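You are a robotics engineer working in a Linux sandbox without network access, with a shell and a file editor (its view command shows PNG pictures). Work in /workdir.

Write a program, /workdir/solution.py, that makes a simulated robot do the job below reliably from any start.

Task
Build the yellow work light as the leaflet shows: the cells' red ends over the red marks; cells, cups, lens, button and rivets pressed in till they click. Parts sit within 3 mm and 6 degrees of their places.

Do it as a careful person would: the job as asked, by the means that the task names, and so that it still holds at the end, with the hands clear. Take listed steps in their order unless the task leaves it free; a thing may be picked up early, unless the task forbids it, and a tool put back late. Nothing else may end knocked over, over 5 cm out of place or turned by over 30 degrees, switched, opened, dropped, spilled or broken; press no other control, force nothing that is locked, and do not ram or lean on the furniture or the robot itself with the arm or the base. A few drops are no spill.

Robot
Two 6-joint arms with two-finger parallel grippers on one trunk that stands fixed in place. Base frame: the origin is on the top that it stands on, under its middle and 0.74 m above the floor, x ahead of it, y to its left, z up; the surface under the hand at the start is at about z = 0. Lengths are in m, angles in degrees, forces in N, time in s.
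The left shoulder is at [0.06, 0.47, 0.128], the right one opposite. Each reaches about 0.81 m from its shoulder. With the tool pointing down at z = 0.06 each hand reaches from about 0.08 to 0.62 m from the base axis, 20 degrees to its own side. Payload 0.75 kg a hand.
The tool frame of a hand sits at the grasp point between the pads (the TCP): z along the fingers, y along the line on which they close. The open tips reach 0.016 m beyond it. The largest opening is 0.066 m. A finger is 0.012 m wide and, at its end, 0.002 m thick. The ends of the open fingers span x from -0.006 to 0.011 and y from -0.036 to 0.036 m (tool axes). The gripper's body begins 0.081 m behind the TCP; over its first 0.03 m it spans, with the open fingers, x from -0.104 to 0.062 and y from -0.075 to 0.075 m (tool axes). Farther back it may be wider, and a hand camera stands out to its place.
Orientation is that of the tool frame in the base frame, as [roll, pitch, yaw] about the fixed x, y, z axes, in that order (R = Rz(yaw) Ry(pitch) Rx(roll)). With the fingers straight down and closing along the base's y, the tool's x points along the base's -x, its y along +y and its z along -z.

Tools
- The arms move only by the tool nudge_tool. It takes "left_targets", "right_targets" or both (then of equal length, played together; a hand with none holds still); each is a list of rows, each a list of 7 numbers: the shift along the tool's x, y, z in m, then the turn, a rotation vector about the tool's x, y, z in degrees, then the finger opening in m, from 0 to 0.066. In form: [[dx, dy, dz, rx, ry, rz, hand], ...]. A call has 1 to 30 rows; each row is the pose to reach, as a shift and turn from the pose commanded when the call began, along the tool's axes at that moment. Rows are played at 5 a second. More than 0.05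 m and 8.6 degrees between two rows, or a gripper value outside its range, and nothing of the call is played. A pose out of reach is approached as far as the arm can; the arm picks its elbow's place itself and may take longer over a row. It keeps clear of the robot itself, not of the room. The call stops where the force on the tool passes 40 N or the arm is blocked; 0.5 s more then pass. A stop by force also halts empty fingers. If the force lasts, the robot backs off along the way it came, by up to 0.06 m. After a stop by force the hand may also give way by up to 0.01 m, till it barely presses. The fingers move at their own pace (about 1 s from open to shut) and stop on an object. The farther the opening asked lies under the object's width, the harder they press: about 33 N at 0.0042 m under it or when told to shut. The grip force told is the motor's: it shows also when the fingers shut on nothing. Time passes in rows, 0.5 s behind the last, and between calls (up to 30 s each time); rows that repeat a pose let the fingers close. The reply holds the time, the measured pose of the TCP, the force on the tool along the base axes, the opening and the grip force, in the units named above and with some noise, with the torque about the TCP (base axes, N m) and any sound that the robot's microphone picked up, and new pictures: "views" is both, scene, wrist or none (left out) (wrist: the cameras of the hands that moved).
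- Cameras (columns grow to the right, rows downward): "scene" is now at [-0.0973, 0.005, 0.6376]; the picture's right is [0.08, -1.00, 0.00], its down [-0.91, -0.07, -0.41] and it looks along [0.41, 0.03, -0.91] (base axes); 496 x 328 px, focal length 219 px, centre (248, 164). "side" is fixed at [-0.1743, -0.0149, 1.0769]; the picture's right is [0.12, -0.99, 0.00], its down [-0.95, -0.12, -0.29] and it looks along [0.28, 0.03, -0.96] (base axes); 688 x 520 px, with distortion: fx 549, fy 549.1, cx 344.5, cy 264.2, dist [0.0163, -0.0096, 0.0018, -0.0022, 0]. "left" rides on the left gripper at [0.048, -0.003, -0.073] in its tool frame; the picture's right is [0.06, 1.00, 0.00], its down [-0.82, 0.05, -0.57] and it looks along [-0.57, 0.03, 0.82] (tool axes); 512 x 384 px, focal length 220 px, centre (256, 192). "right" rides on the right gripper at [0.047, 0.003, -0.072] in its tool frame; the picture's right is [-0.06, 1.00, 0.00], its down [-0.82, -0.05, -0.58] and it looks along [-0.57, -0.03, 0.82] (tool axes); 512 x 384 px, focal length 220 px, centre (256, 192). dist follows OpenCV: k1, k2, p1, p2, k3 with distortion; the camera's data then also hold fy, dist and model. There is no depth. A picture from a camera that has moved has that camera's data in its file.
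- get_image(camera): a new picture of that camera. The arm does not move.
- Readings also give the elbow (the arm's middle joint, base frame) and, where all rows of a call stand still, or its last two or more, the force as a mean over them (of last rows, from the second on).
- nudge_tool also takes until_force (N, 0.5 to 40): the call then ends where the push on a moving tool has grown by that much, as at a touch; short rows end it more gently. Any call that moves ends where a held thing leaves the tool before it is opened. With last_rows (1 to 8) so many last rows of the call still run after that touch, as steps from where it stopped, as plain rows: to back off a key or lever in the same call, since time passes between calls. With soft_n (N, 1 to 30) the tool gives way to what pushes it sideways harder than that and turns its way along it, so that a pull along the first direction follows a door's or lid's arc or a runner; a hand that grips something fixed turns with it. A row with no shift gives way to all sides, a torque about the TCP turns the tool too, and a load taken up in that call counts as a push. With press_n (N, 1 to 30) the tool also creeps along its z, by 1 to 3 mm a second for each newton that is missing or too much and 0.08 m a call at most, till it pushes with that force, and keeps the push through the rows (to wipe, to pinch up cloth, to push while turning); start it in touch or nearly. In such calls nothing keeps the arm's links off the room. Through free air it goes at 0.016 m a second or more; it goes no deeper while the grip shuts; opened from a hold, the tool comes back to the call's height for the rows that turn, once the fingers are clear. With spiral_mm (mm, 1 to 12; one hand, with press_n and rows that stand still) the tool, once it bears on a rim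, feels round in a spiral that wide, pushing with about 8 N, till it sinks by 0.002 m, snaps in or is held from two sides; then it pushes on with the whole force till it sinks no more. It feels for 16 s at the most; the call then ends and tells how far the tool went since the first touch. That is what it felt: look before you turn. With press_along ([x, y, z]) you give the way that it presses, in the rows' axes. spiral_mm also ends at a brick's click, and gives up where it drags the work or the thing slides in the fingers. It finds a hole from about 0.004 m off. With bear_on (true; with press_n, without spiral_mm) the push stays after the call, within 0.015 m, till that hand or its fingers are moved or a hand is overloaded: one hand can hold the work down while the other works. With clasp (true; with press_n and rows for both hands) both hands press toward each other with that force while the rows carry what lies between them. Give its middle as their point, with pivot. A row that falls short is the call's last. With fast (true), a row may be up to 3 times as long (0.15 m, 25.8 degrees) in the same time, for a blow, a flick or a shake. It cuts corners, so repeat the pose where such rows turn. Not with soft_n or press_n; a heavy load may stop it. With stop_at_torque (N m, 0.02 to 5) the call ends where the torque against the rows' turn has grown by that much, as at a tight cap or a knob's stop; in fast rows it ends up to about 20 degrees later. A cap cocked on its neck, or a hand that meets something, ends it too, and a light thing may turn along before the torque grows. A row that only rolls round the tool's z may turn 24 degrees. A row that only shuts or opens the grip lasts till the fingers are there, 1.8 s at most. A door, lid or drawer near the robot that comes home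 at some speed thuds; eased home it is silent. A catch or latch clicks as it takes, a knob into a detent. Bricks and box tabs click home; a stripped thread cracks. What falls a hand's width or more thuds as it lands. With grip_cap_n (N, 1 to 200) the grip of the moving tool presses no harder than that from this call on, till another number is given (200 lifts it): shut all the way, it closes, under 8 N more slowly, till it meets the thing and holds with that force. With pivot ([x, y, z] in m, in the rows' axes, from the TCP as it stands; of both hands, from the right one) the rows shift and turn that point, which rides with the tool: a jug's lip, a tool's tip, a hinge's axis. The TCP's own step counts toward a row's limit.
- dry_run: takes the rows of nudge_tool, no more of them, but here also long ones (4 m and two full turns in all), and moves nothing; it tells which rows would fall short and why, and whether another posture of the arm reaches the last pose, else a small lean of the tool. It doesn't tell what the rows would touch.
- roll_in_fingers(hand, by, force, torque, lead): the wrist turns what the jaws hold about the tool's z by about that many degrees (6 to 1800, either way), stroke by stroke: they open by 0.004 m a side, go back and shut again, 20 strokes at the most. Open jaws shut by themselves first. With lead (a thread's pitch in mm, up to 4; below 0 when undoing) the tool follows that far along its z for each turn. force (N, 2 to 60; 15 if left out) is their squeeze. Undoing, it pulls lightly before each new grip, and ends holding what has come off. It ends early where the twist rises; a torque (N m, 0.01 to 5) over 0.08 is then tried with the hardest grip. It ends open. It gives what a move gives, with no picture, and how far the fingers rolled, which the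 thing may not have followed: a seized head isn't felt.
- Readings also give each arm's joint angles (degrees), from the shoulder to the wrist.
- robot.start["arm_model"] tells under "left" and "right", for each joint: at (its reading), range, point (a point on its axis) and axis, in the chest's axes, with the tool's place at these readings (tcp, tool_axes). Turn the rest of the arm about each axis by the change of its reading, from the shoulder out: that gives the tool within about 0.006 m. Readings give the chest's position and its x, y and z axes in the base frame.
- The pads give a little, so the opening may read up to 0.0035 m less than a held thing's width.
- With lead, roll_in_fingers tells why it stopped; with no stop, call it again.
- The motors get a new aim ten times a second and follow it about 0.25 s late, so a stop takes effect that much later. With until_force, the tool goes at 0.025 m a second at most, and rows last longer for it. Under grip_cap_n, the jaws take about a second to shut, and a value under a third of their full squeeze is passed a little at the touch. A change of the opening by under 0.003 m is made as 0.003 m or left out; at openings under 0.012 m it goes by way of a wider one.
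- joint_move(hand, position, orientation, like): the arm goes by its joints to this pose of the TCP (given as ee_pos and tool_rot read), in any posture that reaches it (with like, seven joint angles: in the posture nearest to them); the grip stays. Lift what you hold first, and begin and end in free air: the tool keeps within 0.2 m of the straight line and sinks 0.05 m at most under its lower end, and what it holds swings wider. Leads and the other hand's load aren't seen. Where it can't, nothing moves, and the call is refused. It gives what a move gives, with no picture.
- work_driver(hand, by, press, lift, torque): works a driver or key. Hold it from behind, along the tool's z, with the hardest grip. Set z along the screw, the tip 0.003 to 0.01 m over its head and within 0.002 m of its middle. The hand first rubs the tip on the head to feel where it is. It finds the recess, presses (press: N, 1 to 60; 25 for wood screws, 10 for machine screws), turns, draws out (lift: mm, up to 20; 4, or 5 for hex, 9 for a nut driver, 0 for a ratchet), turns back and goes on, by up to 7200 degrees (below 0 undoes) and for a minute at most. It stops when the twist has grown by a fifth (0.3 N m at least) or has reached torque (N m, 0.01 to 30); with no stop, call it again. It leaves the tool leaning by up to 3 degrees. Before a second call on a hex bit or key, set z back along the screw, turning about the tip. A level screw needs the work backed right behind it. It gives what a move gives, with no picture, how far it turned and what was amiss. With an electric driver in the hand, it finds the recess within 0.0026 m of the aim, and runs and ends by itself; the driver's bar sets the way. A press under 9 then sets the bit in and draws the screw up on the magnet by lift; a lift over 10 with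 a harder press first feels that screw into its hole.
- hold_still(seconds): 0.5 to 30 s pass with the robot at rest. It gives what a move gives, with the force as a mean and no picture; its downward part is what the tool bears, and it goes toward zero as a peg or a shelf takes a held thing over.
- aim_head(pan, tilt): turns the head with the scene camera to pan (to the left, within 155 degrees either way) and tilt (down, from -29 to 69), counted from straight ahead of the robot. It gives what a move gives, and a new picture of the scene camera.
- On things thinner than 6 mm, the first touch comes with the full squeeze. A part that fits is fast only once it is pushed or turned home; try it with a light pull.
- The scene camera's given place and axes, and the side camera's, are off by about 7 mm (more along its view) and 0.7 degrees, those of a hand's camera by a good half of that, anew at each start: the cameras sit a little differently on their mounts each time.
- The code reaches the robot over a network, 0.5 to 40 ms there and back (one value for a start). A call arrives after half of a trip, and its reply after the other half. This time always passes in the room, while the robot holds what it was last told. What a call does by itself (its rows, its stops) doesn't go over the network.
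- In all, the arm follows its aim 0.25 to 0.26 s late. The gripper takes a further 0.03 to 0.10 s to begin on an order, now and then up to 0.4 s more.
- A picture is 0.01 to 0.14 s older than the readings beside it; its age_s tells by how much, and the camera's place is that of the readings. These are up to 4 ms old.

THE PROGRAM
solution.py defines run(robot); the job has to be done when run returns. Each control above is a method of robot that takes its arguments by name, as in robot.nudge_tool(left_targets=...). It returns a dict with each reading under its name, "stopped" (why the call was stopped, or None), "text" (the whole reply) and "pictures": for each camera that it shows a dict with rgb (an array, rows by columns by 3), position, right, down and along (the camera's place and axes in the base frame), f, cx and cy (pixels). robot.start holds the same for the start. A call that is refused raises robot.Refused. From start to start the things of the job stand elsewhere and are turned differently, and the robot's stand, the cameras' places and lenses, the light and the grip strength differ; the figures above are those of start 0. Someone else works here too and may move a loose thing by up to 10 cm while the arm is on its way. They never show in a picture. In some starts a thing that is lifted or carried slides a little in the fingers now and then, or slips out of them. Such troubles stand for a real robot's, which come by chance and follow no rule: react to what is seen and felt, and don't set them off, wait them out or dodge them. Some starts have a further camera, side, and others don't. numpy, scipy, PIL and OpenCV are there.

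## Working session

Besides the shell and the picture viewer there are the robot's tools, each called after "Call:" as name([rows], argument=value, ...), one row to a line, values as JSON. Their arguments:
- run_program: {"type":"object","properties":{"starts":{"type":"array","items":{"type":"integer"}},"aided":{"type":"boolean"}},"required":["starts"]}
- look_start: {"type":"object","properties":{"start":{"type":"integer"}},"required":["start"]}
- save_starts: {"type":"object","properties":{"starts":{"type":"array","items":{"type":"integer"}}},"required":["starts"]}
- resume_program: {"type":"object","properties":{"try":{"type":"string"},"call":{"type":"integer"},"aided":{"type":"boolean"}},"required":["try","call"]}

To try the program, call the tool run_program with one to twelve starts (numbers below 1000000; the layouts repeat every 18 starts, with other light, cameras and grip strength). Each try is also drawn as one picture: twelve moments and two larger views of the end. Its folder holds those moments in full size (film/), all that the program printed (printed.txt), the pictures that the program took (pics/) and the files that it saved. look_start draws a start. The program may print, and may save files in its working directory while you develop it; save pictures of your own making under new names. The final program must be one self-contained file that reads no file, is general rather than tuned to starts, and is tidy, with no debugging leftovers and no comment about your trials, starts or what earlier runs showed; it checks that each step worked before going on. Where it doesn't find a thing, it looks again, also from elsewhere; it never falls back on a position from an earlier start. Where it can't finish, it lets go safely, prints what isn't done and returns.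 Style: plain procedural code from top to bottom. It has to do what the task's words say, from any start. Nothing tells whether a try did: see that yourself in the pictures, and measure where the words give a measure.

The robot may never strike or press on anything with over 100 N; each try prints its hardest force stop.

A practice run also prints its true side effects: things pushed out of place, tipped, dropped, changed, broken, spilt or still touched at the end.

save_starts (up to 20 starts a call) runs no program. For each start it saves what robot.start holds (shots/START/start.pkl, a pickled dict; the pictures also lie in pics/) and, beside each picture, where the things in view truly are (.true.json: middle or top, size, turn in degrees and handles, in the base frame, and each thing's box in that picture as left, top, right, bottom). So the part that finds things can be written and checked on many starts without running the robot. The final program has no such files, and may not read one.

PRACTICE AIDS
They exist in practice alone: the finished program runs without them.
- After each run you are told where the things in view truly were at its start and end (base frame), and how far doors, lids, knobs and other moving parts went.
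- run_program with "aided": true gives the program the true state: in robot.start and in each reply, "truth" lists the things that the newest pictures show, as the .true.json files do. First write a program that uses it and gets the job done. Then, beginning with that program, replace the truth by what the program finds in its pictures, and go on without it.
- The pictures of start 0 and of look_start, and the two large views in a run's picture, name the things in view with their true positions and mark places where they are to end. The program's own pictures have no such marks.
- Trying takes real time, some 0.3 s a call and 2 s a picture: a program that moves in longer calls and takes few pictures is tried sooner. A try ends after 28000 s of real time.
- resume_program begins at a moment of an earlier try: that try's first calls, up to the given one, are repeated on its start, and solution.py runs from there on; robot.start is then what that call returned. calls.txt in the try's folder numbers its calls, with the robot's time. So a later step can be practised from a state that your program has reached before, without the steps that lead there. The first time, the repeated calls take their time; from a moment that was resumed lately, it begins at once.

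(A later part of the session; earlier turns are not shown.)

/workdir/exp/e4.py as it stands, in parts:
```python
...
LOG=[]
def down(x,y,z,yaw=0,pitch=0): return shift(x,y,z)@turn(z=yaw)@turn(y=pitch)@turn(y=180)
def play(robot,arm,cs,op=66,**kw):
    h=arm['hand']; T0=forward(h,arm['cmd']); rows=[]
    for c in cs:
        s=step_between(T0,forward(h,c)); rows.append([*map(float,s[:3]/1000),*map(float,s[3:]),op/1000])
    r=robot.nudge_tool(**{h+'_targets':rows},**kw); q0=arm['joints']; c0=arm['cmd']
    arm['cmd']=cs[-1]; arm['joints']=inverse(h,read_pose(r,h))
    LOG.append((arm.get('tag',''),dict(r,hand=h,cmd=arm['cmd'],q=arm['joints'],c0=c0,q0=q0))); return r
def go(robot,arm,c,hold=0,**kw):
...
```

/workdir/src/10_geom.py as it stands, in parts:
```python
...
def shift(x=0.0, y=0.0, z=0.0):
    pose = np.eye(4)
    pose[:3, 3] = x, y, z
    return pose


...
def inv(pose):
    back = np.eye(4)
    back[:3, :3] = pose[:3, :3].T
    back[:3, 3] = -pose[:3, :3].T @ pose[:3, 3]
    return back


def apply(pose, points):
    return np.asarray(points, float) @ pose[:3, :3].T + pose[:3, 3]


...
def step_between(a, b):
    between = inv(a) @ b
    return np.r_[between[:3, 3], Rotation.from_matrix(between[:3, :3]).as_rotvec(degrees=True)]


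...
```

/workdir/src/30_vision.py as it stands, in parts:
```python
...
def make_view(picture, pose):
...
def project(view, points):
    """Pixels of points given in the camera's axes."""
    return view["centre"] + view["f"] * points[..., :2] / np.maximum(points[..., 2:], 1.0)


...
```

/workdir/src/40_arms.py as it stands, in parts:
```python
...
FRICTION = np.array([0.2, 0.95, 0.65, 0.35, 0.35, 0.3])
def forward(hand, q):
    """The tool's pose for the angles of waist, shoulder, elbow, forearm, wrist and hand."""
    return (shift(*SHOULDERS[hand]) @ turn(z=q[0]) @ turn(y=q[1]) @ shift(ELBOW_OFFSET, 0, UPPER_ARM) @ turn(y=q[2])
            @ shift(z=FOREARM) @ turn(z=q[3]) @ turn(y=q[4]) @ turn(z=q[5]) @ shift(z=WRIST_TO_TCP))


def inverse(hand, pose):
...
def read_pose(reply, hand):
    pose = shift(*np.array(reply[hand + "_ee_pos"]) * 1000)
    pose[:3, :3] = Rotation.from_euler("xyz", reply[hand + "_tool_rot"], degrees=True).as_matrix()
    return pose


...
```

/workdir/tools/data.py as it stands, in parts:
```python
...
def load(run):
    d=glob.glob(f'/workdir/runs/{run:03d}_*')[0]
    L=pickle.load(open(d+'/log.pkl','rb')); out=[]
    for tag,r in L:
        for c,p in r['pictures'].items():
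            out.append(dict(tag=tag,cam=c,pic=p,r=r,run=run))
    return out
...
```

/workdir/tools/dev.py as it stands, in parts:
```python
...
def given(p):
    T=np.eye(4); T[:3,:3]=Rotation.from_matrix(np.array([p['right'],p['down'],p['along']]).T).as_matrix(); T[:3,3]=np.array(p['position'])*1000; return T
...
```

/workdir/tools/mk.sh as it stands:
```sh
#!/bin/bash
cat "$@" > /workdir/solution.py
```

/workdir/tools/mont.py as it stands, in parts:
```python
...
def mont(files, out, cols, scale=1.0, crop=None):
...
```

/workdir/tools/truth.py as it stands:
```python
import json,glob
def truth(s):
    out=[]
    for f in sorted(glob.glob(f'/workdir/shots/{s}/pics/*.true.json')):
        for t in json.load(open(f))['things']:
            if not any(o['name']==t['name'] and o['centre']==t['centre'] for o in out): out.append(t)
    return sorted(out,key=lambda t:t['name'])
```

View /workdir/runs/006_start13/film.png

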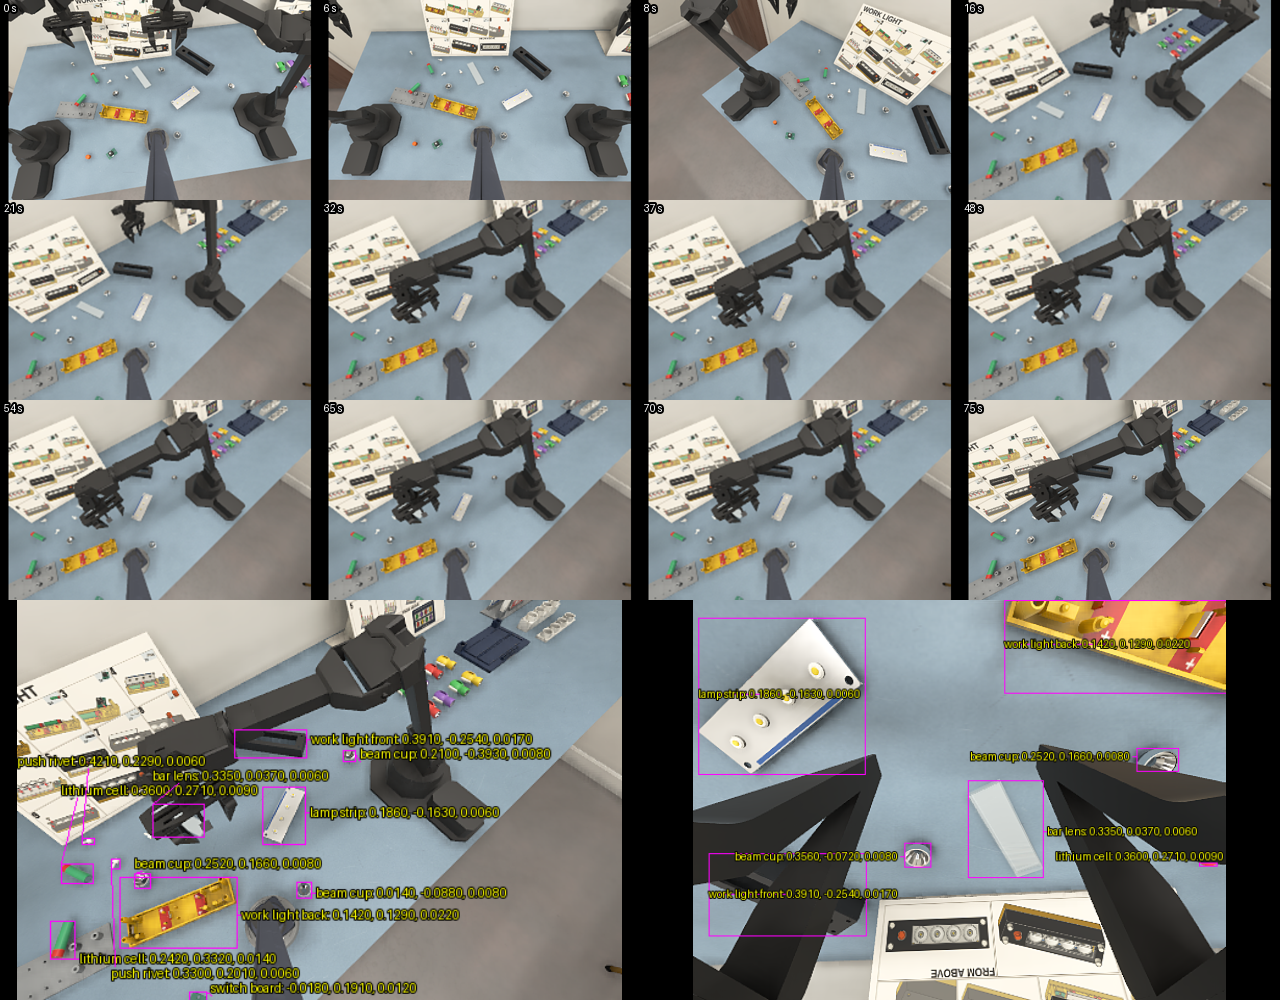

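```bash
cd /workdir; python - <<'E'
import pickle,numpy as np
np.set_printoptions(precision=2,suppress=True,linewidth=220)
L=pickle.load(open('runs/006_start1/log.pkl','rb')); L2=pickle.load(open('runs/006_start8/log.pkl','rb'))
for (t,r),(t2,r2) in zip(L,L2):
    if 'cmd' not in r: continue
    if t in('big',''): print(t,r['q'][:5].round(),np.sign((r['cmd']-r['c0']).round(1)).astype(int),'lag',r['cmd']-r['q'],r2['cmd']-r2['q'])
    else: print(t,'dq',r['q']-r['q0'],'lag',r['cmd']-r['q'],r2['cmd']-r2['q'])
E
```

```text
 [ 11. -15. 101.  -1.  95.] [ 1 -1  1  0 -1  1] lag [-0.46 -0.85  0.05  0.88  0.02 -0.08] [-0.55 -0.74  0.35  0.73 -0.06 -0.29]
 [-11. -15. 100.   0.  96.] [-1 -1  1  0 -1 -1] lag [ 0.41 -0.63  0.41 -0.46 -0.57  0.17] [ 0.36 -1.09  0.05 -0.68  0.3   0.31]
big [ 13. -33. 142.   0.  71.] [ 1 -1  1  0 -1  1] lag [ 0.07 -0.11  0.78 -0.42 -0.73  0.11] [ 0.53  0.02 -0.22 -0.61  0.01  0.44]
big [ 28. -37. 130.   0.  87.] [ 1 -1 -1  0  1 -1] lag [ 0.27  0.64 -1.1  -0.15  0.14 -0.22] [ 0.87 -0.02 -0.58 -0.66  0.29  0.71]
big [ 13. -34. 143.   0.  70.] [-1  1  1  0 -1  1] lag [ 0.4   0.94  0.02 -0.35 -0.21  0.82] [ 0.35  0.97  0.01 -0.63 -0.47  0.86]
big [ 13. -16. 131.   0.  66.] [ 0  1 -1  0 -1  0] lag [ 0.54  0.77 -1.23 -0.38  0.09  0.69] [ 0.73  0.64 -1.09 -0.7   0.04  1.12]
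big [ 28. -20. 118.   0.  82.] [ 1 -1 -1  0  1 -1] lag [ 0.45 -0.43 -0.61 -0.22  0.49 -0.02] [ 0.47 -0.26 -0.59 -0.4   0.18  0.22]
big [ 13. -16. 129.   0.  66.] [-1  1  1  0 -1  1] lag [-0.11  0.67  0.45 -0.44 -0.48  0.57] [ 0.02  0.3  -0.11 -0.66  0.42  0.59]
big [ 13.   2. 110.   1.  67.] [ 0  1 -1  0  1  0] lag [-0.01  0.27 -0.4  -0.52 -0.04  0.19] [-0.03  0.34 -0.7  -0.68  0.47  0.44]
big [29. -0. 99.  0. 82.] [ 1 -1 -1  0  1 -1] lag [ 0.02 -0.91 -0.13 -0.24 -0.02 -0.15] [-0.07 -0.48 -1.2  -0.57  0.78 -0.19]
big [ 13.   2. 109.   0.  68.] [-1  1  1  0 -1  1] lag [ 0.    0.41  0.67 -0.39 -0.74  0.45] [ 0.38  0.77  0.04 -0.64 -0.3   0.63]
big [13. 20. 85.  0. 75.] [ 0  1 -1  0  1  0] lag [ 0.03  0.57 -0.41 -0.39 -0.32  0.24] [ 0.32  0.29 -0.45 -0.61  0.07  0.38]
big [29. 20. 73.  0. 90.] [ 1 -1 -1  0  1 -1] lag [ 0.1  -1.39  0.19 -0.23 -0.46 -0.  ] [-0.16 -0.89 -0.89 -0.47  0.29 -0.25]
big [13. 20. 85.  0. 75.] [-1  1  1  0 -1  1] lag [ 0.11  0.58  0.15 -0.25 -0.46  0.37] [-0.09 -0.01  1.19 -0.54 -1.05  0.14]
big [13. 40. 52.  0. 88.] [ 0  1 -1  0  1  0] lag [ 0.14  0.51 -1.03 -0.26  0.28  0.45] [ 0.02 -0.39  0.71 -0.64 -0.73  0.33]
big [ 29.  45.  26.   0. 108.] [ 1  1 -1  0  1 -1] lag [-0.31 -0.39  0.79 -0.12 -0.31 -0.15] [-0.02  0.81 -1.69 -0.62  0.78 -0.2 ]
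big [13. 42. 49.  0. 90.] [-1 -1  1  0 -1  1] lag [ 0.09 -1.75  1.66 -0.29 -1.37 -0.11] [ 0.1  -0.65 -1.73 -0.45  0.7   0.01]
small dq [ 56.07 -10.66   9.81  -0.7    0.74  77.37] lag [-0.3  -1.15 -0.18  0.41 -0.02  0.2 ] [-0.51 -1.09 -0.07  0.23  0.29 -0.11]
small dq [ 0.01 -0.14  6.74 -0.1  -7.18  0.17] lag [-0.31 -0.5  -0.13  0.51 -0.15  0.02] [-0.33 -0.52  0.84  0.2  -0.57 -0.26]
small dq [-0.04  0.06  0.65  0.08 -0.36  0.26] lag [-0.2  -0.18 -0.52  0.57  0.35 -0.11] [-0.25 -0.14  0.19  0.45  0.2  -0.15]
small dq [-0.04  0.05 -0.12  0.19  0.14 -0.07] lag [-0.08  0.15 -0.14  0.52  0.35  0.07] [-0.19  0.24  0.28  0.34  0.31 -0.11]
small dq [0.04 0.42 0.27 0.06 0.6  0.42] lag [-0.04  0.11 -0.15  0.6  -0.11 -0.22] [-0.07  0.21  0.42  0.45  0.22  0.05]
small dq [ 0.02  0.4  -0.01  0.11  0.18  0.1 ] lag [ 0.02  0.09  0.12  0.63 -0.16 -0.2 ] [ 0.    0.52 -0.13  0.52  0.26  0.09]
small dq [-0.04  0.17  0.17  0.37  0.11 -0.01] lag [ 0.14  0.3   0.21  0.4  -0.13 -0.07] [ 0.08  0.31  0.06  0.55  0.17 -0.16]
small dq [ 0.12  0.16  0.78 -0.01 -0.31  0.11] lag [ 0.1   0.51 -0.3   0.55  0.32 -0.06] [ 0.16  0.25  0.26  0.59 -0.08 -0.01]
small dq [0.04 0.58 0.03 0.03 0.25 0.21] lag [ 0.14  0.32 -0.07  0.66  0.21 -0.15] [0.25 0.36 0.17 0.39 0.13 0.1 ]
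small dq [0.04 0.25 0.14 0.35 0.15 0.06] lag [ 0.18  0.44  0.05  0.46  0.2  -0.09] [ 0.18  0.15  0.57  0.51 -0.13  0.1 ]
small dq [0.06 0.64 0.   0.15 0.15 0.09] lag [ 0.21  0.19  0.31  0.44  0.18 -0.06] [0.08 0.09 0.51 0.6  0.02 0.18]
small dq [ 0.06  0.04 -0.06 -0.19  0.26  0.09] lag [ 0.07 -0.24  0.1   0.49 -0.22 -0.27] [ 0.   -0.31  0.24  0.4  -0.22  0.08]
small dq [-0.01 -0.01  0.03 -0.08 -0.15 -0.19] lag [-0.   -0.6  -0.19  0.43 -0.21 -0.2 ] [-0.08 -0.67 -0.06  0.38 -0.09 -0.08]
small dq [ 0.03  0.01 -0.47 -0.26  0.27 -0.01] lag [-0.11 -0.99  0.02  0.55 -0.63 -0.31] [-0.16 -1.07 -0.27  0.26 -0.04 -0.21]
small dq [-0.03 -0.05  0.09 -0.03 -0.58 -0.11] lag [-0.16 -1.31 -0.33  0.44 -0.19 -0.32] [-0.1  -1.42 -0.34  0.13 -0.08 -0.2 ]
small dq [-0.04 -0.02 -0.47 -0.02 -0.05 -0.02] lag [-0.2  -1.67 -0.12  0.32 -0.28 -0.42] [-0.11 -1.74  0.01  0.07 -0.23 -0.29]
small dq [-0.14 -0.37 -0.19 -0.05 -0.19 -0.11] lag [-0.14 -1.68 -0.19  0.23 -0.22 -0.44] [-0.18 -1.84  0.36  0.07 -0.46 -0.35]
small dq [-0.05 -0.55 -0.07 -0.18 -0.17 -0.6 ] lag [-0.18 -1.51 -0.38  0.27 -0.19  0.04] [-0.2  -1.75  0.3   0.11 -0.57 -0.46]
small dq [-0.04 -0.31 -0.31 -0.11  0.04 -0.12] lag [-0.21 -1.58 -0.33  0.24 -0.37  0.04] [-0.17 -1.74  0.23  0.2  -0.67 -0.01]
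small dq [-0.11 -0.15 -0.32 -0.11 -0.11 -0.09] lag [-0.18 -1.81 -0.28  0.21 -0.41  0.01] [-0.07 -1.64  0.16  0.25 -0.57 -0.09]
small dq [ 0.01 -0.04 -0.14 -0.23 -0.03  0.35] lag [-0.11 -1.39  0.12  0.58 -0.24 -0.22] [ 0.03 -1.03  0.39  0.47 -0.27  0.13]
small dq [ 0.03 -0.09  0.23  0.23 -0.16  0.09] lag [-0.06 -0.92  0.15  0.49  0.06 -0.19] [ 0.09 -0.66  0.65  0.65 -0.23  0.23]
small dq [-0.02  0.02  0.4   0.05  0.02 -0.04] lag [ 0.04 -0.56  0.01  0.59  0.18 -0.04] [ 0.19 -0.22  0.4   0.59 -0.02 -0.1 ]
small dq [-0.    0.01 -0.03  0.18  0.4  -0.04] lag [ 0.13 -0.19  0.3   0.55 -0.08  0.12] [ 0.14 -0.09  0.88  0.4  -0.4   0.04]
small dq [0.13 0.02 0.12 0.04 0.08 0.23] lag [ 0.07  0.16  0.43  0.65 -0.02  0.01] [ 0.11  0.23  0.7   0.49 -0.19  0.07]
small dq [ 0.03  0.3   0.43  0.1   0.15 -0.  ] lag [ 0.12  0.24  0.26  0.69 -0.03  0.13] [ 0.17 -0.01  0.85  0.38 -0.38  0.23]
small dq [0.08 0.43 0.09 0.05 0.24 0.15] lag [ 0.12  0.19  0.42  0.78 -0.13  0.11] [ 0.07  0.32  0.48  0.56 -0.28  0.19]
small dq [0.17 0.38 0.15 0.19 0.17 0.21] lag [ 0.04  0.2   0.53  0.73 -0.16  0.02] [ 0.07  0.29  0.56  0.38 -0.28 -0.29]
small dq [-0.01  0.26  0.59  0.1   0.04 -0.06] lag [ 0.13  0.32  0.2   0.77 -0.06  0.2 ] [ 0.17  0.14  0.66  0.41 -0.35 -0.09]
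small dq [ 0.01  0.15 -0.07  0.12  0.17 -0.02] lag [ 0.04 -0.22  0.02  0.51 -0.37  0.11] [ 0.09 -0.31  0.52  0.25 -0.75 -0.2 ]
small dq [-0.02 -0.08  0.13 -0.03 -0.28 -0.01] lag [-0.02 -0.52 -0.38  0.4  -0.23 -0.01] [-0.04 -0.65  0.37  0.35 -0.75 -0.13]
small dq [ 0.01  0.02 -0.17 -0.25 -0.05  0.07] lag [-0.12 -0.92 -0.47  0.5  -0.32 -0.2 ] [ 0.01 -1.01  0.11  0.21 -0.29 -0.04]
small dq [ 0.01 -0.01 -0.37 -0.    0.07 -0.07] lag [-0.21 -1.29 -0.36  0.36 -0.53 -0.24] [-0.05 -1.28 -0.07  0.24  0.07 -0.19]
small dq [-0.04 -0.12 -0.07 -0.08 -0.48 -0.  ] lag [-0.25 -1.55 -0.55  0.3  -0.2  -0.36] [-0.14 -1.4  -0.29  0.13 -0.13 -0.34]
small dq [-0.02 -0.32 -0.7  -0.2   0.1  -0.06] lag [-0.31 -1.6  -0.11  0.36 -0.44 -0.42] [-0.21 -1.3  -0.41  0.16 -0.2  -0.5 ]
small dq [-0.08 -0.56  0.03 -0.1  -0.36 -0.04] lag [-0.31 -1.43 -0.4   0.33 -0.22 -0.5 ] [-0.18 -1.57 -0.11  0.2  -0.3  -0.55]
small dq [-0.15 -0.33 -0.16 -0.12 -0.09 -0.12] lag [-0.24 -1.48 -0.5   0.31 -0.27 -0.5 ] [-0.2  -1.68  0.04  0.22 -0.33 -0.15]
small dq [-0.08 -0.11 -0.69 -0.16 -0.   -0.64] lag [-0.24 -1.76 -0.07  0.32 -0.41  0.03] [-0.14 -1.51 -0.04  0.17 -0.31 -0.16]
wait dq [-0.02 -0.05 -0.08 -0.06 -0.01 -0.01] lag [-0.22 -1.71  0.01  0.38 -0.41  0.04] [-0.14 -1.47  0.09  0.23 -0.35 -0.16]
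wait dq [-0.01 -0.08 -0.03  0.04  0.02 -0.01] lag [-0.21 -1.63  0.04  0.35 -0.43  0.05] [-0.12 -1.44  0.21  0.2  -0.41 -0.14]
wait dq [ 0.   -0.01 -0.09  0.04  0.   -0.  ] lag [-0.21 -1.62  0.13  0.31 -0.43  0.06] [-0.16 -1.34  0.1   0.25 -0.27 -0.19]
tiny dq [ 0.03 -0.09  0.1  -0.06 -0.13  0.04] lag [-0.28 -1.57 -0.    0.33 -0.34 -0.02] [-0.2  -1.39  0.14  0.21 -0.38 -0.23]
tiny dq [-0.04 -0.02  0.   -0.    0.02 -0.04] lag [-0.28 -1.58 -0.05  0.29 -0.4  -0.02] [-0.2  -1.38  0.09  0.36 -0.39 -0.25]
tiny dq [ 0.01 -0.13  0.06 -0.39 -0.3   0.27] lag [-0.32 -1.49 -0.15  0.64 -0.14 -0.32] [-0.15 -1.42  0.16  0.33 -0.53 -0.2 ]
tiny dq [-0.12  0.01 -0.09  0.09  0.12 -0.24] lag [-0.24 -1.54 -0.1   0.51 -0.3  -0.13] [-0.06 -1.35  0.11  0.27 -0.35 -0.11]
tiny dq [ 0.02  0.02 -0.39 -0.02  0.15  0.02] lag [-0.3  -1.61  0.25  0.49 -0.48 -0.19] [-0.07 -1.41  0.15  0.23 -0.46 -0.12]
tiny dq [-0.1  -0.07  0.07  0.03 -0.1  -0.1 ] lag [-0.25 -1.58  0.14  0.42 -0.42 -0.13] [-0.07 -1.46  0.21  0.2  -0.59 -0.13]
tiny dq [-0.1   0.04 -0.14 -0.    0.1  -0.2 ] lag [-0.19 -1.66  0.24  0.38 -0.56  0.03] [-0.01 -1.01 -0.32  0.21  0.35 -0.07]
tiny dq [-0.08  0.   -0.08 -0.    0.08 -0.08] lag [-0.15 -1.7   0.28  0.35 -0.68  0.07] [-0.05 -1.09 -0.17  0.27 -0.11 -0.12]
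tiny dq [-0.03 -0.14  0.04 -0.   -0.44 -0.03] lag [-0.15 -1.6   0.21  0.31 -0.28  0.06] [-0.05 -1.08 -0.08  0.23 -0.33 -0.12]
tiny dq [ 0.03 -0.21  0.11 -0.02 -0.12  0.04] lag [-0.23 -1.43  0.06  0.29 -0.2  -0.01] [-0.07 -1.08 -0.12  0.38 -0.34 -0.16]
tiny dq [-0.17  0.01 -0.07 -0.09  0.02 -0.06] lag [-0.09 -1.48  0.08  0.34 -0.26  0.01] [ 0.02 -1.14  0.07  0.27 -0.4  -0.07]
tiny dq [-0.01 -0.05  0.01 -0.09  0.01  0.1 ] lag [-0.12 -1.47  0.03  0.4  -0.31 -0.13] [ 0.04 -1.12  0.09  0.19 -0.47 -0.14]
```

```bash
cd /workdir; python - <<'E'
s=open('exp/e4.py').read(); s=s[:s.index('def run')].replace('    h=arm[\'hand\']; T0','    h=arm[\'hand\']; T0')
open('exp/lib4.py','w').write(s)
E
cat > exp/e5.py <<'E'
def run(robot):
    t0=time.time(); LOG.append(('start',robot.start))
    A={h:dict(hand=h,joints=inverse(h,read_pose(robot.start,h)),cmd=inverse(h,read_pose(robot.start,h)),offsets=np.zeros(6)) for h in('left','right')}
    for h,s in(('left',1),('right',-1)): go(robot,A[h],inverse(h,down(300,s*480,260)))
    for pan,tilt in((0,66),(40,62),(-40,62),(0,40)): LOG.append(('head',robot.aim_head(pan=pan,tilt=tilt)))
    arm=A['right']; h='right'; arm['tag']='big'
    go(robot,arm,inverse(h,down(240,0,160,0))); c=inverse(h,down(240,0,120,0)); up=inverse(h,down(240,0,145,0)); go(robot,arm,c)
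    I=np.eye(6)
    for j in(2,4):
        arm['tag']=f'ramp{j}'
        for k in range(20): go(robot,arm,arm['cmd']+I[j]*0.1)
    arm['tag']='zero'
    for k in range(6): go(robot,arm,arm['cmd'])
    arm['tag']='again'
    for k in range(8): play(robot,arm,[up,up,up]+[c+(up-c)*f for f in(.6,.3,.15,.05,0,0)])
    arm['tag']='dither'
    for k in range(8): play(robot,arm,[c+FRICTION*f*(-1)**k for f in(2.5,-2,1.6,-1.2,0.9,-0.6,0.3,0)])
    arm['tag']='shoulder'
    for k in range(12): go(robot,arm,arm['cmd']+I[1]*0.25)
    pickle.dump(LOG,open('log.pkl','wb')); print('real',time.time()-t0)
E
tools/mk.sh src/10_geom.py src/40_arms.py exp/lib4.py exp/e5.py
```

```text
(no output)
```

Call:
run_program(starts=[2,3])

```text
start 2: the program crashed; ended at 67 s after 63 calls; force stops 0; side effects: none; picture: runs/007_start2/film.png
truly, at the start (base frame, m): work light back middle [0.316, 0.074, 0.022], turned 87.0 degrees; switch board middle [0.394, 0.318, 0.012], turned -108.0 degrees; lamp strip middle [0.189, -0.087, 0.006], turned -92.0 degrees; work light front middle [0.507, -0.198, 0.017], turned 32.0 degrees; lithium cell middle [0.176, 0.31, 0.009], turned -67.0 degrees; lithium cell middle [0.327, 0.242, 0.009], turned -50.0 degrees; beam cup middle [0.166, 0.043, 0.008], turned -5.0 degrees; beam cup middle [0.243, 0.16, 0.008], turned 149.0 degrees; beam cup middle [0.409, -0.005, 0.008], turned 141.0 degrees; beam cup middle [0.304, -0.132, 0.008], turned 138.0 degrees; bar lens middle [0.472, 0.166, 0.006], turned -82.0 degrees; rubber button middle [0.383, 0.151, 0.009], turned 132.0 degrees; push rivet middle [0.482, 0.426, 0.006], turned 137.0 degrees; push rivet middle [0.456, 0.31, 0.006], turned 67.0 degrees; push rivet middle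 [0.387, 0.429, 0.006], turned 43.0 degrees; push rivet middle [0.398, 0.372, 0.006], turned 24.0 degrees
truly, at the end (base frame, m): work light back middle [0.316, 0.074, 0.022], turned 87.0 degrees; switch board middle [0.394, 0.318, 0.012], turned -108.0 degrees; lamp strip middle [0.189, -0.087, 0.006], turned -92.0 degrees; work light front middle [0.507, -0.198, 0.017], turned 32.0 degrees; lithium cell middle [0.176, 0.31, 0.009], turned -67.0 degrees; lithium cell middle [0.327, 0.242, 0.009], turned -50.0 degrees; beam cup middle [0.166, 0.043, 0.008], turned -5.0 degrees; beam cup middle [0.243, 0.16, 0.008], turned 149.0 degrees; beam cup middle [0.409, -0.005, 0.008], turned 141.0 degrees; beam cup middle [0.304, -0.132, 0.008], turned 138.0 degrees; bar lens middle [0.472, 0.166, 0.006], turned -82.0 degrees; rubber button middle [0.383, 0.151, 0.009], turned 132.0 degrees; push rivet middle [0.482, 0.426, 0.006], turned 137.0 degrees; push rivet middle [0.456, 0.31, 0.006], turned 67.0 degrees; push rivet middle [0.387, 0.429, 0.006], turned 43.0 degrees; push rivet middle [0.398, 0.372, 0.006], turned 24.0 degrees
Traceback (most recent call last):
  File "solution.py", line 151, in run
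    for k in range(8): play(robot,arm,[c+FRICTION*f*(-1)**k for f in(2.5,-2,1.6,-1.2,0.9,-0.6,0.3,0)])
                       ~~~~^^^^^^^^^^^^^^^^^^^^^^^^^^^^^^^^^^^^^^^^^^^^^^^^^^^^^^^^^^^^^^^^^^^^^^^^^^^
  File "solution.py", line 123, in play
    r=robot.nudge_tool(**{h+'_targets':rows},**kw); q0=arm['joints']; c0=arm['cmd']
Refused: row 2 steps farther than a row can; nothing moved

start 3: the program crashed; ended at 67 s after 63 calls; force stops 0; side effects: none; picture: runs/007_start3/film.png
truly, at the start (base frame, m): work light back middle [0.244, 0.138, 0.022], turned 4.0 degrees; switch board middle [0.471, 0.184, 0.012], turned 139.0 degrees; lamp strip middle [0.132, -0.164, 0.006], turned 141.0 degrees; work light front middle [0.372, -0.312, 0.017], turned -95.0 degrees; lithium cell middle [0.36, 0.509, 0.009], turned 9.0 degrees; lithium cell middle [0.293, 0.389, 0.012], turned 163.0 degrees; beam cup middle [0.394, 0.007, 0.008], turned 61.0 degrees; beam cup middle [0.398, 0.099, 0.008], turned 42.0 degrees; beam cup middle [0.282, -0.092, 0.008], turned -140.0 degrees; beam cup middle [0.317, -0.019, 0.008], turned -71.0 degrees; bar lens middle [0.472, -0.084, 0.006], turned -104.0 degrees; rubber button middle [0.255, 0.023, 0.009], turned 75.0 degrees; push rivet middle [0.295, 0.046, 0.006], turned -160.0 degrees; push rivet middle [0.476, 0.233, 0.006], turned 58.0 degrees; push rivet middle [0.486, 0.091, 0.006], turned -10.0 degrees; push rivet middle [0.336, 0.231, 0.006], turned 41.0 degrees
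truly, at the end (base frame, m): work light back middle [0.244, 0.138, 0.022], turned 4.0 degrees; switch board middle [0.471, 0.184, 0.012], turned 139.0 degrees; lamp strip middle [0.132, -0.164, 0.006], turned 141.0 degrees; work light front middle [0.372, -0.312, 0.017], turned -95.0 degrees; lithium cell middle [0.36, 0.509, 0.009], turned 9.0 degrees; lithium cell middle [0.293, 0.389, 0.012], turned 163.0 degrees; beam cup middle [0.394, 0.007, 0.008], turned 61.0 degrees; beam cup middle [0.398, 0.099, 0.008], turned 42.0 degrees; beam cup middle [0.282, -0.092, 0.008], turned -140.0 degrees; beam cup middle [0.317, -0.019, 0.008], turned -71.0 degrees; bar lens middle [0.472, -0.084, 0.006], turned -104.0 degrees; rubber button middle [0.255, 0.023, 0.009], turned 75.0 degrees; push rivet middle [0.295, 0.046, 0.006], turned -160.0 degrees; push rivet middle [0.476, 0.233, 0.006], turned 58.0 degrees; push rivet middle [0.486, 0.091, 0.006], turned -10.0 degrees; push rivet middle [0.336, 0.231, 0.006], turned 41.0 degrees
Traceback (most recent call last):
  File "solution.py", line 151, in run
    for k in range(8): play(robot,arm,[c+FRICTION*f*(-1)**k for f in(2.5,-2,1.6,-1.2,0.9,-0.6,0.3,0)])
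                       ~~~~^^^^^^^^^^^^^^^^^^^^^^^^^^^^^^^^^^^^^^^^^^^^^^^^^^^^^^^^^^^^^^^^^^^^^^^^^^^
  File "solution.py", line 123, in play
    r=robot.nudge_tool(**{h+'_targets':rows},**kw); q0=arm['joints']; c0=arm['cmd']
Refused: row 2 steps farther than a row can; nothing moved
```

```bash
cd /workdir; python - <<'E'
import pickle,numpy as np,itertools
np.set_printoptions(precision=2,suppress=True,linewidth=220)
for s in(2,3):
    L=[(t,r) for t,r in pickle.load(open(f'runs/007_start{s}/log.pkl','rb')) if 'cmd' in r]
    for t,g in itertools.groupby(L,key=lambda x:x[0]):
        g=[r for _,r in g]
        if t in('','big'): continue
        q=np.array([r['q'] for r in g]); c=np.array([r['cmd'] for r in g]); p=np.array([r['right_ee_pos'] for r in g])*1000; q0=g[0]['q0']
        if t in('again','dither'): print(t,'lag mean',(c-q).mean(0),'sd',(c-q).std(0),'tcp sd',p.std(0))
        else:
            print(t,'lag0',g[0]['c0']-q0)
            for j in(1,2,4): print('  j',j,(q[:,j]-q0[j]))
E
```

```text
Traceback (most recent call last):
  File "<stdin>", line 4, in <module>
FileNotFoundError: [Errno 2] No such file or directory: 'runs/007_start2/log.pkl'
```

```bash
cd /workdir; python - <<'E'
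s=open('exp/e5.py').read()
s=s.replace("def run(robot):","def run(robot):\n    try: main(robot)\n    finally: pickle.dump(LOG,open('log.pkl','wb'))\ndef main(robot):").replace("c+FRICTION*f*(-1)**k for f in(2.5,-2,1.6,-1.2,0.9,-0.6,0.3,0)","c+FRICTION*np.array([1,1,-1,1,1,1])*f*(-1)**k for f in(2,-1.7,1.4,-1.1,0.8,-0.5,0.25,0)")
open('exp/e5.py','w').write(s)
E
tools/mk.sh src/10_geom.py src/40_arms.py exp/lib4.py exp/e5.py
```

```text
(no output)
```

Call:
run_program(starts=[2])

```text
start 2: the program ran to its end; ended at 93 s after 82 calls; force stops 0; side effects: none; picture: runs/008_start2/film.png
truly, at the start (base frame, m): work light back middle [0.316, 0.074, 0.022], turned 87.0 degrees; switch board middle [0.394, 0.318, 0.012], turned -108.0 degrees; lamp strip middle [0.189, -0.087, 0.006], turned -92.0 degrees; work light front middle [0.507, -0.198, 0.017], turned 32.0 degrees; lithium cell middle [0.176, 0.31, 0.009], turned -67.0 degrees; lithium cell middle [0.327, 0.242, 0.009], turned -50.0 degrees; beam cup middle [0.166, 0.043, 0.008], turned -5.0 degrees; beam cup middle [0.243, 0.16, 0.008], turned 149.0 degrees; beam cup middle [0.409, -0.005, 0.008], turned 141.0 degrees; beam cup middle [0.304, -0.132, 0.008], turned 138.0 degrees; bar lens middle [0.472, 0.166, 0.006], turned -82.0 degrees; rubber button middle [0.383, 0.151, 0.009], turned 132.0 degrees; push rivet middle [0.482, 0.426, 0.006], turned 137.0 degrees; push rivet middle [0.456, 0.31, 0.006], turned 67.0 degrees; push rivet middle [0.387, 0.429, 0.006], turned 43.0 degrees; push rivet middle [0.398, 0.372, 0.006], turned 24.0 degrees
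truly, at the end (base frame, m): work light back middle [0.298, 0.009, 0.022], turned 86.0 degrees; switch board middle [0.394, 0.318, 0.012], turned -108.0 degrees; lamp strip middle [0.189, -0.087, 0.006], turned -92.0 degrees; work light front middle [0.507, -0.198, 0.017], turned 32.0 degrees; lithium cell middle [0.176, 0.31, 0.009], turned -67.0 degrees; lithium cell middle [0.327, 0.242, 0.009], turned -50.0 degrees; beam cup middle [0.166, 0.043, 0.008], turned -5.0 degrees; beam cup middle [0.243, 0.16, 0.008], turned 149.0 degrees; beam cup middle [0.409, -0.005, 0.008], turned 141.0 degrees; beam cup middle [0.304, -0.132, 0.008], turned 138.0 degrees; bar lens middle [0.472, 0.166, 0.006], turned -82.0 degrees; rubber button middle [0.383, 0.151, 0.009], turned 132.0 degrees; push rivet middle [0.482, 0.426, 0.006], turned 137.0 degrees; push rivet middle [0.456, 0.31, 0.006], turned 67.0 degrees; push rivet middle [0.387, 0.429, 0.006], turned 43.0 degrees; push rivet middle [0.398, 0.372, 0.006], turned 24.0 degrees
real 237.01910638809204
```

```bash
cd /workdir; python - <<'E'
import pickle,numpy as np,itertools
np.set_printoptions(precision=2,suppress=True,linewidth=220)
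for s in(2,):
    L=[(t,r) for t,r in pickle.load(open(f'runs/008_start{s}/log.pkl','rb')) if 'cmd' in r]
    for t,g in itertools.groupby(L,key=lambda x:x[0]):
        g=[r for _,r in g]
        if t in('','big'): continue
        q=np.array([r['q'] for r in g]); c=np.array([r['cmd'] for r in g]); p=np.array([r['right_ee_pos'] for r in g])*1000; q0=g[0]['q0']
        if t in('again','dither'): print(t,'lag mean',(c-q).mean(0),'sd',(c-q).std(0),'tcp sd',p.std(0))
        else:
            print(t,'lag0',g[0]['c0']-q0)
            for j in(1,2,4): print('  j',j,(q[:,j]-q0[j]))
E
```

```text
ramp2 lag0 [-0.04  0.62  0.18 -0.07 -0.08  0.26]
  j 1 [0.04 0.1  0.01 0.1  0.08 0.06 0.06 0.07 0.25 0.29 0.27 0.24 0.24 0.22 0.31 0.26 0.27 0.34 0.26 0.31]
  j 2 [0.19 0.13 0.87 0.76 0.81 0.86 0.88 0.91 0.97 0.94 1.   1.23 1.26 1.65 1.7  1.77 1.79 1.86 2.02 1.97]
  j 4 [-0.32 -0.22 -0.69 -0.39 -0.42 -0.45 -0.43 -0.47 -0.09  0.04 -0.01 -0.12 -0.15 -0.38 -0.21 -0.23 -0.25 -0.18 -0.29 -0.2 ]
ramp4 lag0 [0.09 0.31 0.21 0.09 0.12 0.08]
  j 1 [0.02 0.03 0.02 0.04 0.04 0.06 0.11 0.12 0.06 0.04 0.07 0.08 0.1  0.08 0.08 0.06 0.05 0.05 0.06 0.04]
  j 2 [ 0.04 -0.    0.08  0.08  0.1   0.01 -0.06 -0.04  0.17  0.22  0.21  0.2   0.16  0.2   0.21  0.26  0.26  0.26  0.27  0.32]
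  j 4 [0.12 0.2  0.3  0.33 0.31 0.72 0.83 0.82 0.75 0.72 1.28 1.28 1.3  1.28 1.27 1.23 1.78 1.78 1.77 1.74]
zero lag0 [ 0.11  0.28 -0.12 -0.07  0.39  0.05]
  j 1 [ 0.   -0.02 -0.01 -0.03  0.01 -0.01]
  j 2 [0.01 0.05 0.06 0.11 0.05 0.09]
  j 4 [-0.02 -0.03 -0.05 -0.08 -0.07 -0.08]
again lag mean [ 0.18  0.16  0.63 -0.15 -0.26  0.09] sd [0.01 0.04 0.15 0.04 0.07 0.01] tcp sd [0.23 0.31 0.71]
dither lag mean [ 0.2  -0.31  0.01 -0.06 -0.02  0.14] sd [0.06 0.22 0.14 0.1  0.15 0.11] tcp sd [0.47 0.58 1.66]
shoulder lag0 [ 0.29 -0.11 -0.12 -0.15  0.07  0.31]
  j 1 [-0.01 -0.02  0.04  0.49  0.53  0.63  1.22  1.23  1.58  1.88  2.2   2.28]
  j 2 [-0.16 -0.15 -0.19 -0.2  -0.18 -0.23 -0.1  -0.09 -0.22 -0.26 -0.13 -0.22]
  j 4 [ 0.3   0.18 -0.17  0.06  0.1  -0.13 -0.01 -0.02  0.   -0.01 -0.14 -0.13]
```

```bash
cd /workdir; cat > exp/rect.py <<'E'
import sys; sys.path.insert(0,'/workdir/tools')
from pfit import *
def rect(pic,k=0.6):
    view=make_view(pic,given(pic)); view['rgb']=np.float32(pic['rgb'])
    x,y=np.meshgrid(np.arange(800,-200,-1/k),np.arange(750,-750,-1/k),indexing='ij'); P=apply(inv(view['pose']),np.dstack([x,y,0*x])); px=np.float32(project(view,P))
    im=cv2.remap(np.ascontiguousarray(pic['rgb'][:,:,::-1]),px,None,cv2.INTER_CUBIC)
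    for X in range(-100,800,100):
        for Y in range(-700,800,100): cv2.circle(im,(int((750-Y)*k),int((800-X)*k)),1 if X or Y else 3,(0,0,255),-1)
    return im
if __name__=='__main__':
    ims=[]
    for d,i in(('006_start1',0),('006_start8',0),('006_start13',0),('008_start2',3)):
        L=[r for t,r in pickle.load(open(f'runs/{d}/log.pkl','rb')) if t=='head']; p=L[i]['pictures']['scene']; print(p['position'],p['along'],p['f'],p['rgb'].shape); ims.append(rect(p))
    mont(ims,'v/a.png',2)
E
python exp/rect.py
```

```text
[-0.1  -0.    0.64] [ 0.41 -0.   -0.91] 196.5 (328, 496, 3)
[-0.1  -0.    0.64] [ 0.41  0.   -0.91] 201.3 (328, 496, 3)
[-0.1  -0.    0.64] [ 0.41  0.   -0.91] 238.4 (328, 496, 3)
[-0.07  0.    0.67] [ 0.77  0.   -0.64] 187.8 (328, 496, 3)
```

View /workdir/v/a.png

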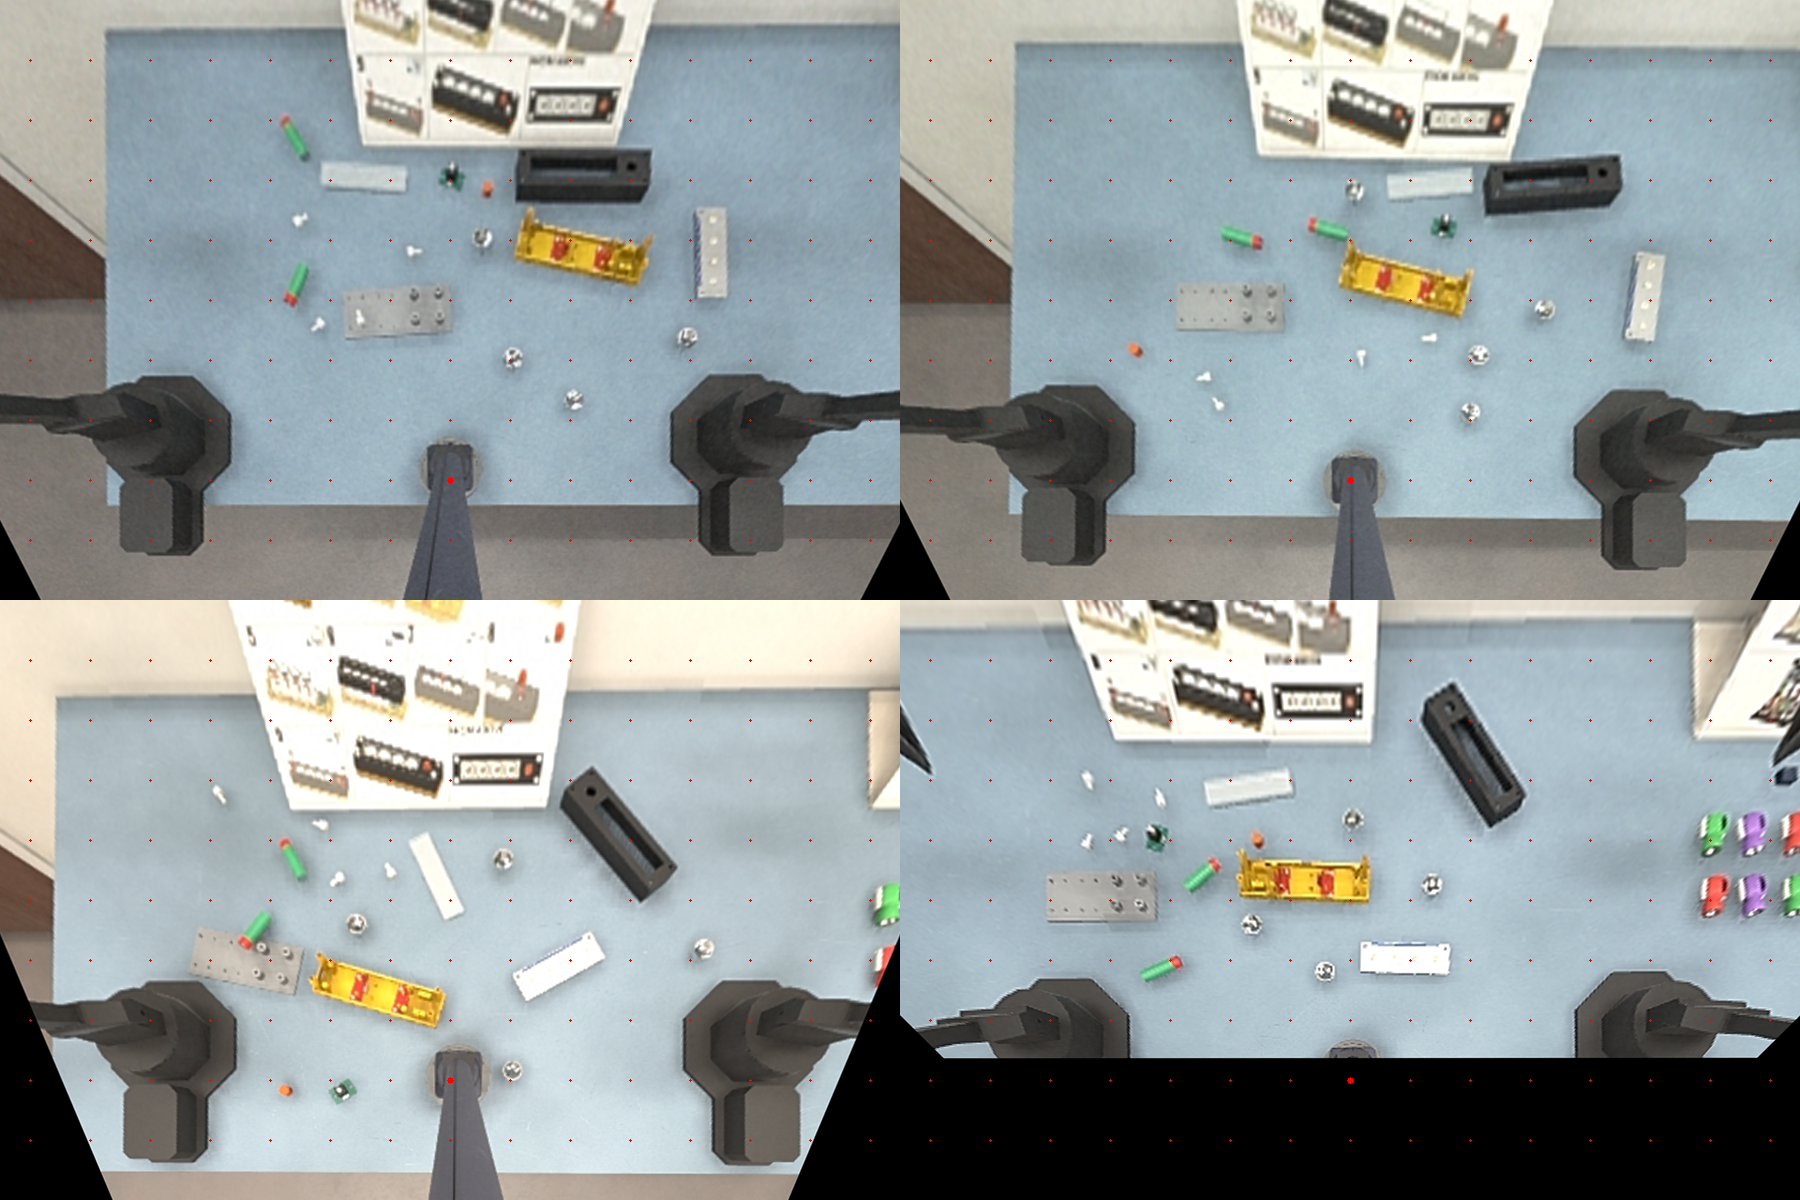

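```bash
cd /workdir; cat > exp/e6.py <<'E'
def run(robot):
    try: main(robot)
    finally: pickle.dump(LOG,open('log.pkl','wb'))
def main(robot):
    np.set_printoptions(precision=2,suppress=True,linewidth=200)
    t0=time.time(); LOG.append(('start',robot.start)); rng=np.random.default_rng(0)
    A={h:dict(hand=h,joints=inverse(h,read_pose(robot.start,h)),cmd=inverse(h,read_pose(robot.start,h)),offsets=np.zeros(6)) for h in('left','right')}
    go(robot,A['left'],inverse('left',down(300,480,260)))
    arm=A['right']; h='right'; go(robot,arm,inverse(h,down(240,0,160,0)))
    T0=forward(h,arm['cmd'])
    for T in(down(70,-40,60,0),down(14,-88,20,90)):
        s=step_between(T0,T); r=robot.dry_run(right_targets=[[*map(float,s[:3]/1000),*map(float,s[3:]),0.066]]); print({k:v for k,v in r.items() if k!='pictures'})
    if robot.start['left_ee_pos'][1]>0.2:
        LAG=np.array([0.2,0.2,0.6,0.2,-0.25,0.15])
        for name,kick,early,fs in(('plain',[0,0,0,0,0,0],0,(.6,.3,.15,.05,0,0)),('kick',[-.8,-2,0,1.2,1,-1.2],1,(.6,.3,.15,.05,0,0)),('kickslow',[-.8,-2,0,0,1,-1.2],1,(.7,.5,.35,.25,.15,.07,0,0)),('quick',[-.8,-2,0,0,1,-1.2],0,(.4,0,0))):
            E=[]; kick=np.array(kick,float); arm['tag']=name
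            for k in range(11):
                T=down(240+rng.normal()*1.2,rng.normal()*1.2,80,rng.normal()*.5); g=inverse(h,T)+LAG; top=inverse(h,shift(z=20)@T)+LAG
                if k==0: go(robot,arm,top)
                side=kick*[1,0,0,1,0,1]; top=top+kick-side
                play(robot,arm,[top+side]*3+[g+(top-g)*f+side*(0 if early else f) for f in fs])
                e=step_between(T,forward(h,arm['joints'])); E.append(np.r_[T[:3,:3]@e[:3],T[:3,:3]@e[3:],arm['joints']-g+LAG]); arm['cmd']=arm['joints']+LAG
            E=np.array(E[1:]); print(name,'rms',np.sqrt((E**2).mean(0)))
    else:
        def show(t,r): print(t,r['right_ee_pos'],'F',r.get('right_mean force',r['right_force']),'T',r['right_torque'],'lag',arm['cmd']-arm['joints'],r['stopped'])
        def g2(z,op=0,hold=2,**kw):
            c=inverse(h,down(200,-30,z,0)); n=max(1,int(np.linalg.norm(forward(h,c)[:3,3]-forward(h,arm['cmd'])[:3,3])/10)+1)
            return play(robot,arm,[arm['cmd']+(c-arm['cmd'])*(k+1)/n for k in range(n)]+[c]*hold,op=op,**kw)
        for z in(60,30,20,10,0,-10,-20,-30,-10,10,30,60): show(z,g2(z))
        r=g2(-20,hold=0,until_force=4); show('until',r); print(r['text'][-300:])
        arm['cmd']=arm['joints']; show('up',g2(50)); show('down',g2(35))
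        arm['cmd']=arm['joints']+[0,.2,.6,0,-.25,0]; show('touch',g2(18))
        r=play(robot,arm,[arm['cmd']]*10,op=0,press_n=20); show('press',r); print(r['text'][-400:])
        r=play(robot,arm,[arm['cmd']]*3,op=0); show('rest',r)
        show('up',g2(70)); show('down',g2(55))
E
tools/mk.sh src/10_geom.py src/40_arms.py exp/lib4.py exp/e6.py; python - <<'E'
import pickle
for s in range(18): print(s,pickle.load(open(f'/workdir/shots/{s}/start.pkl','rb'))['left_ee_pos'][1],end='; ')
E
```

```text
0 0.1001; 1 0.0689; 2 0.3493; 3 0.1397; 4 0.2918; 5 0.1571; 6 0.1164; 7 0.168; 8 0.1157; 9 0.4697; 10 0.4691; 11 0.0762; 12 0.1845; 13 0.2442; 14 0.0744; 15 0.0786; 16 0.1816; 17 0.0362; 
```

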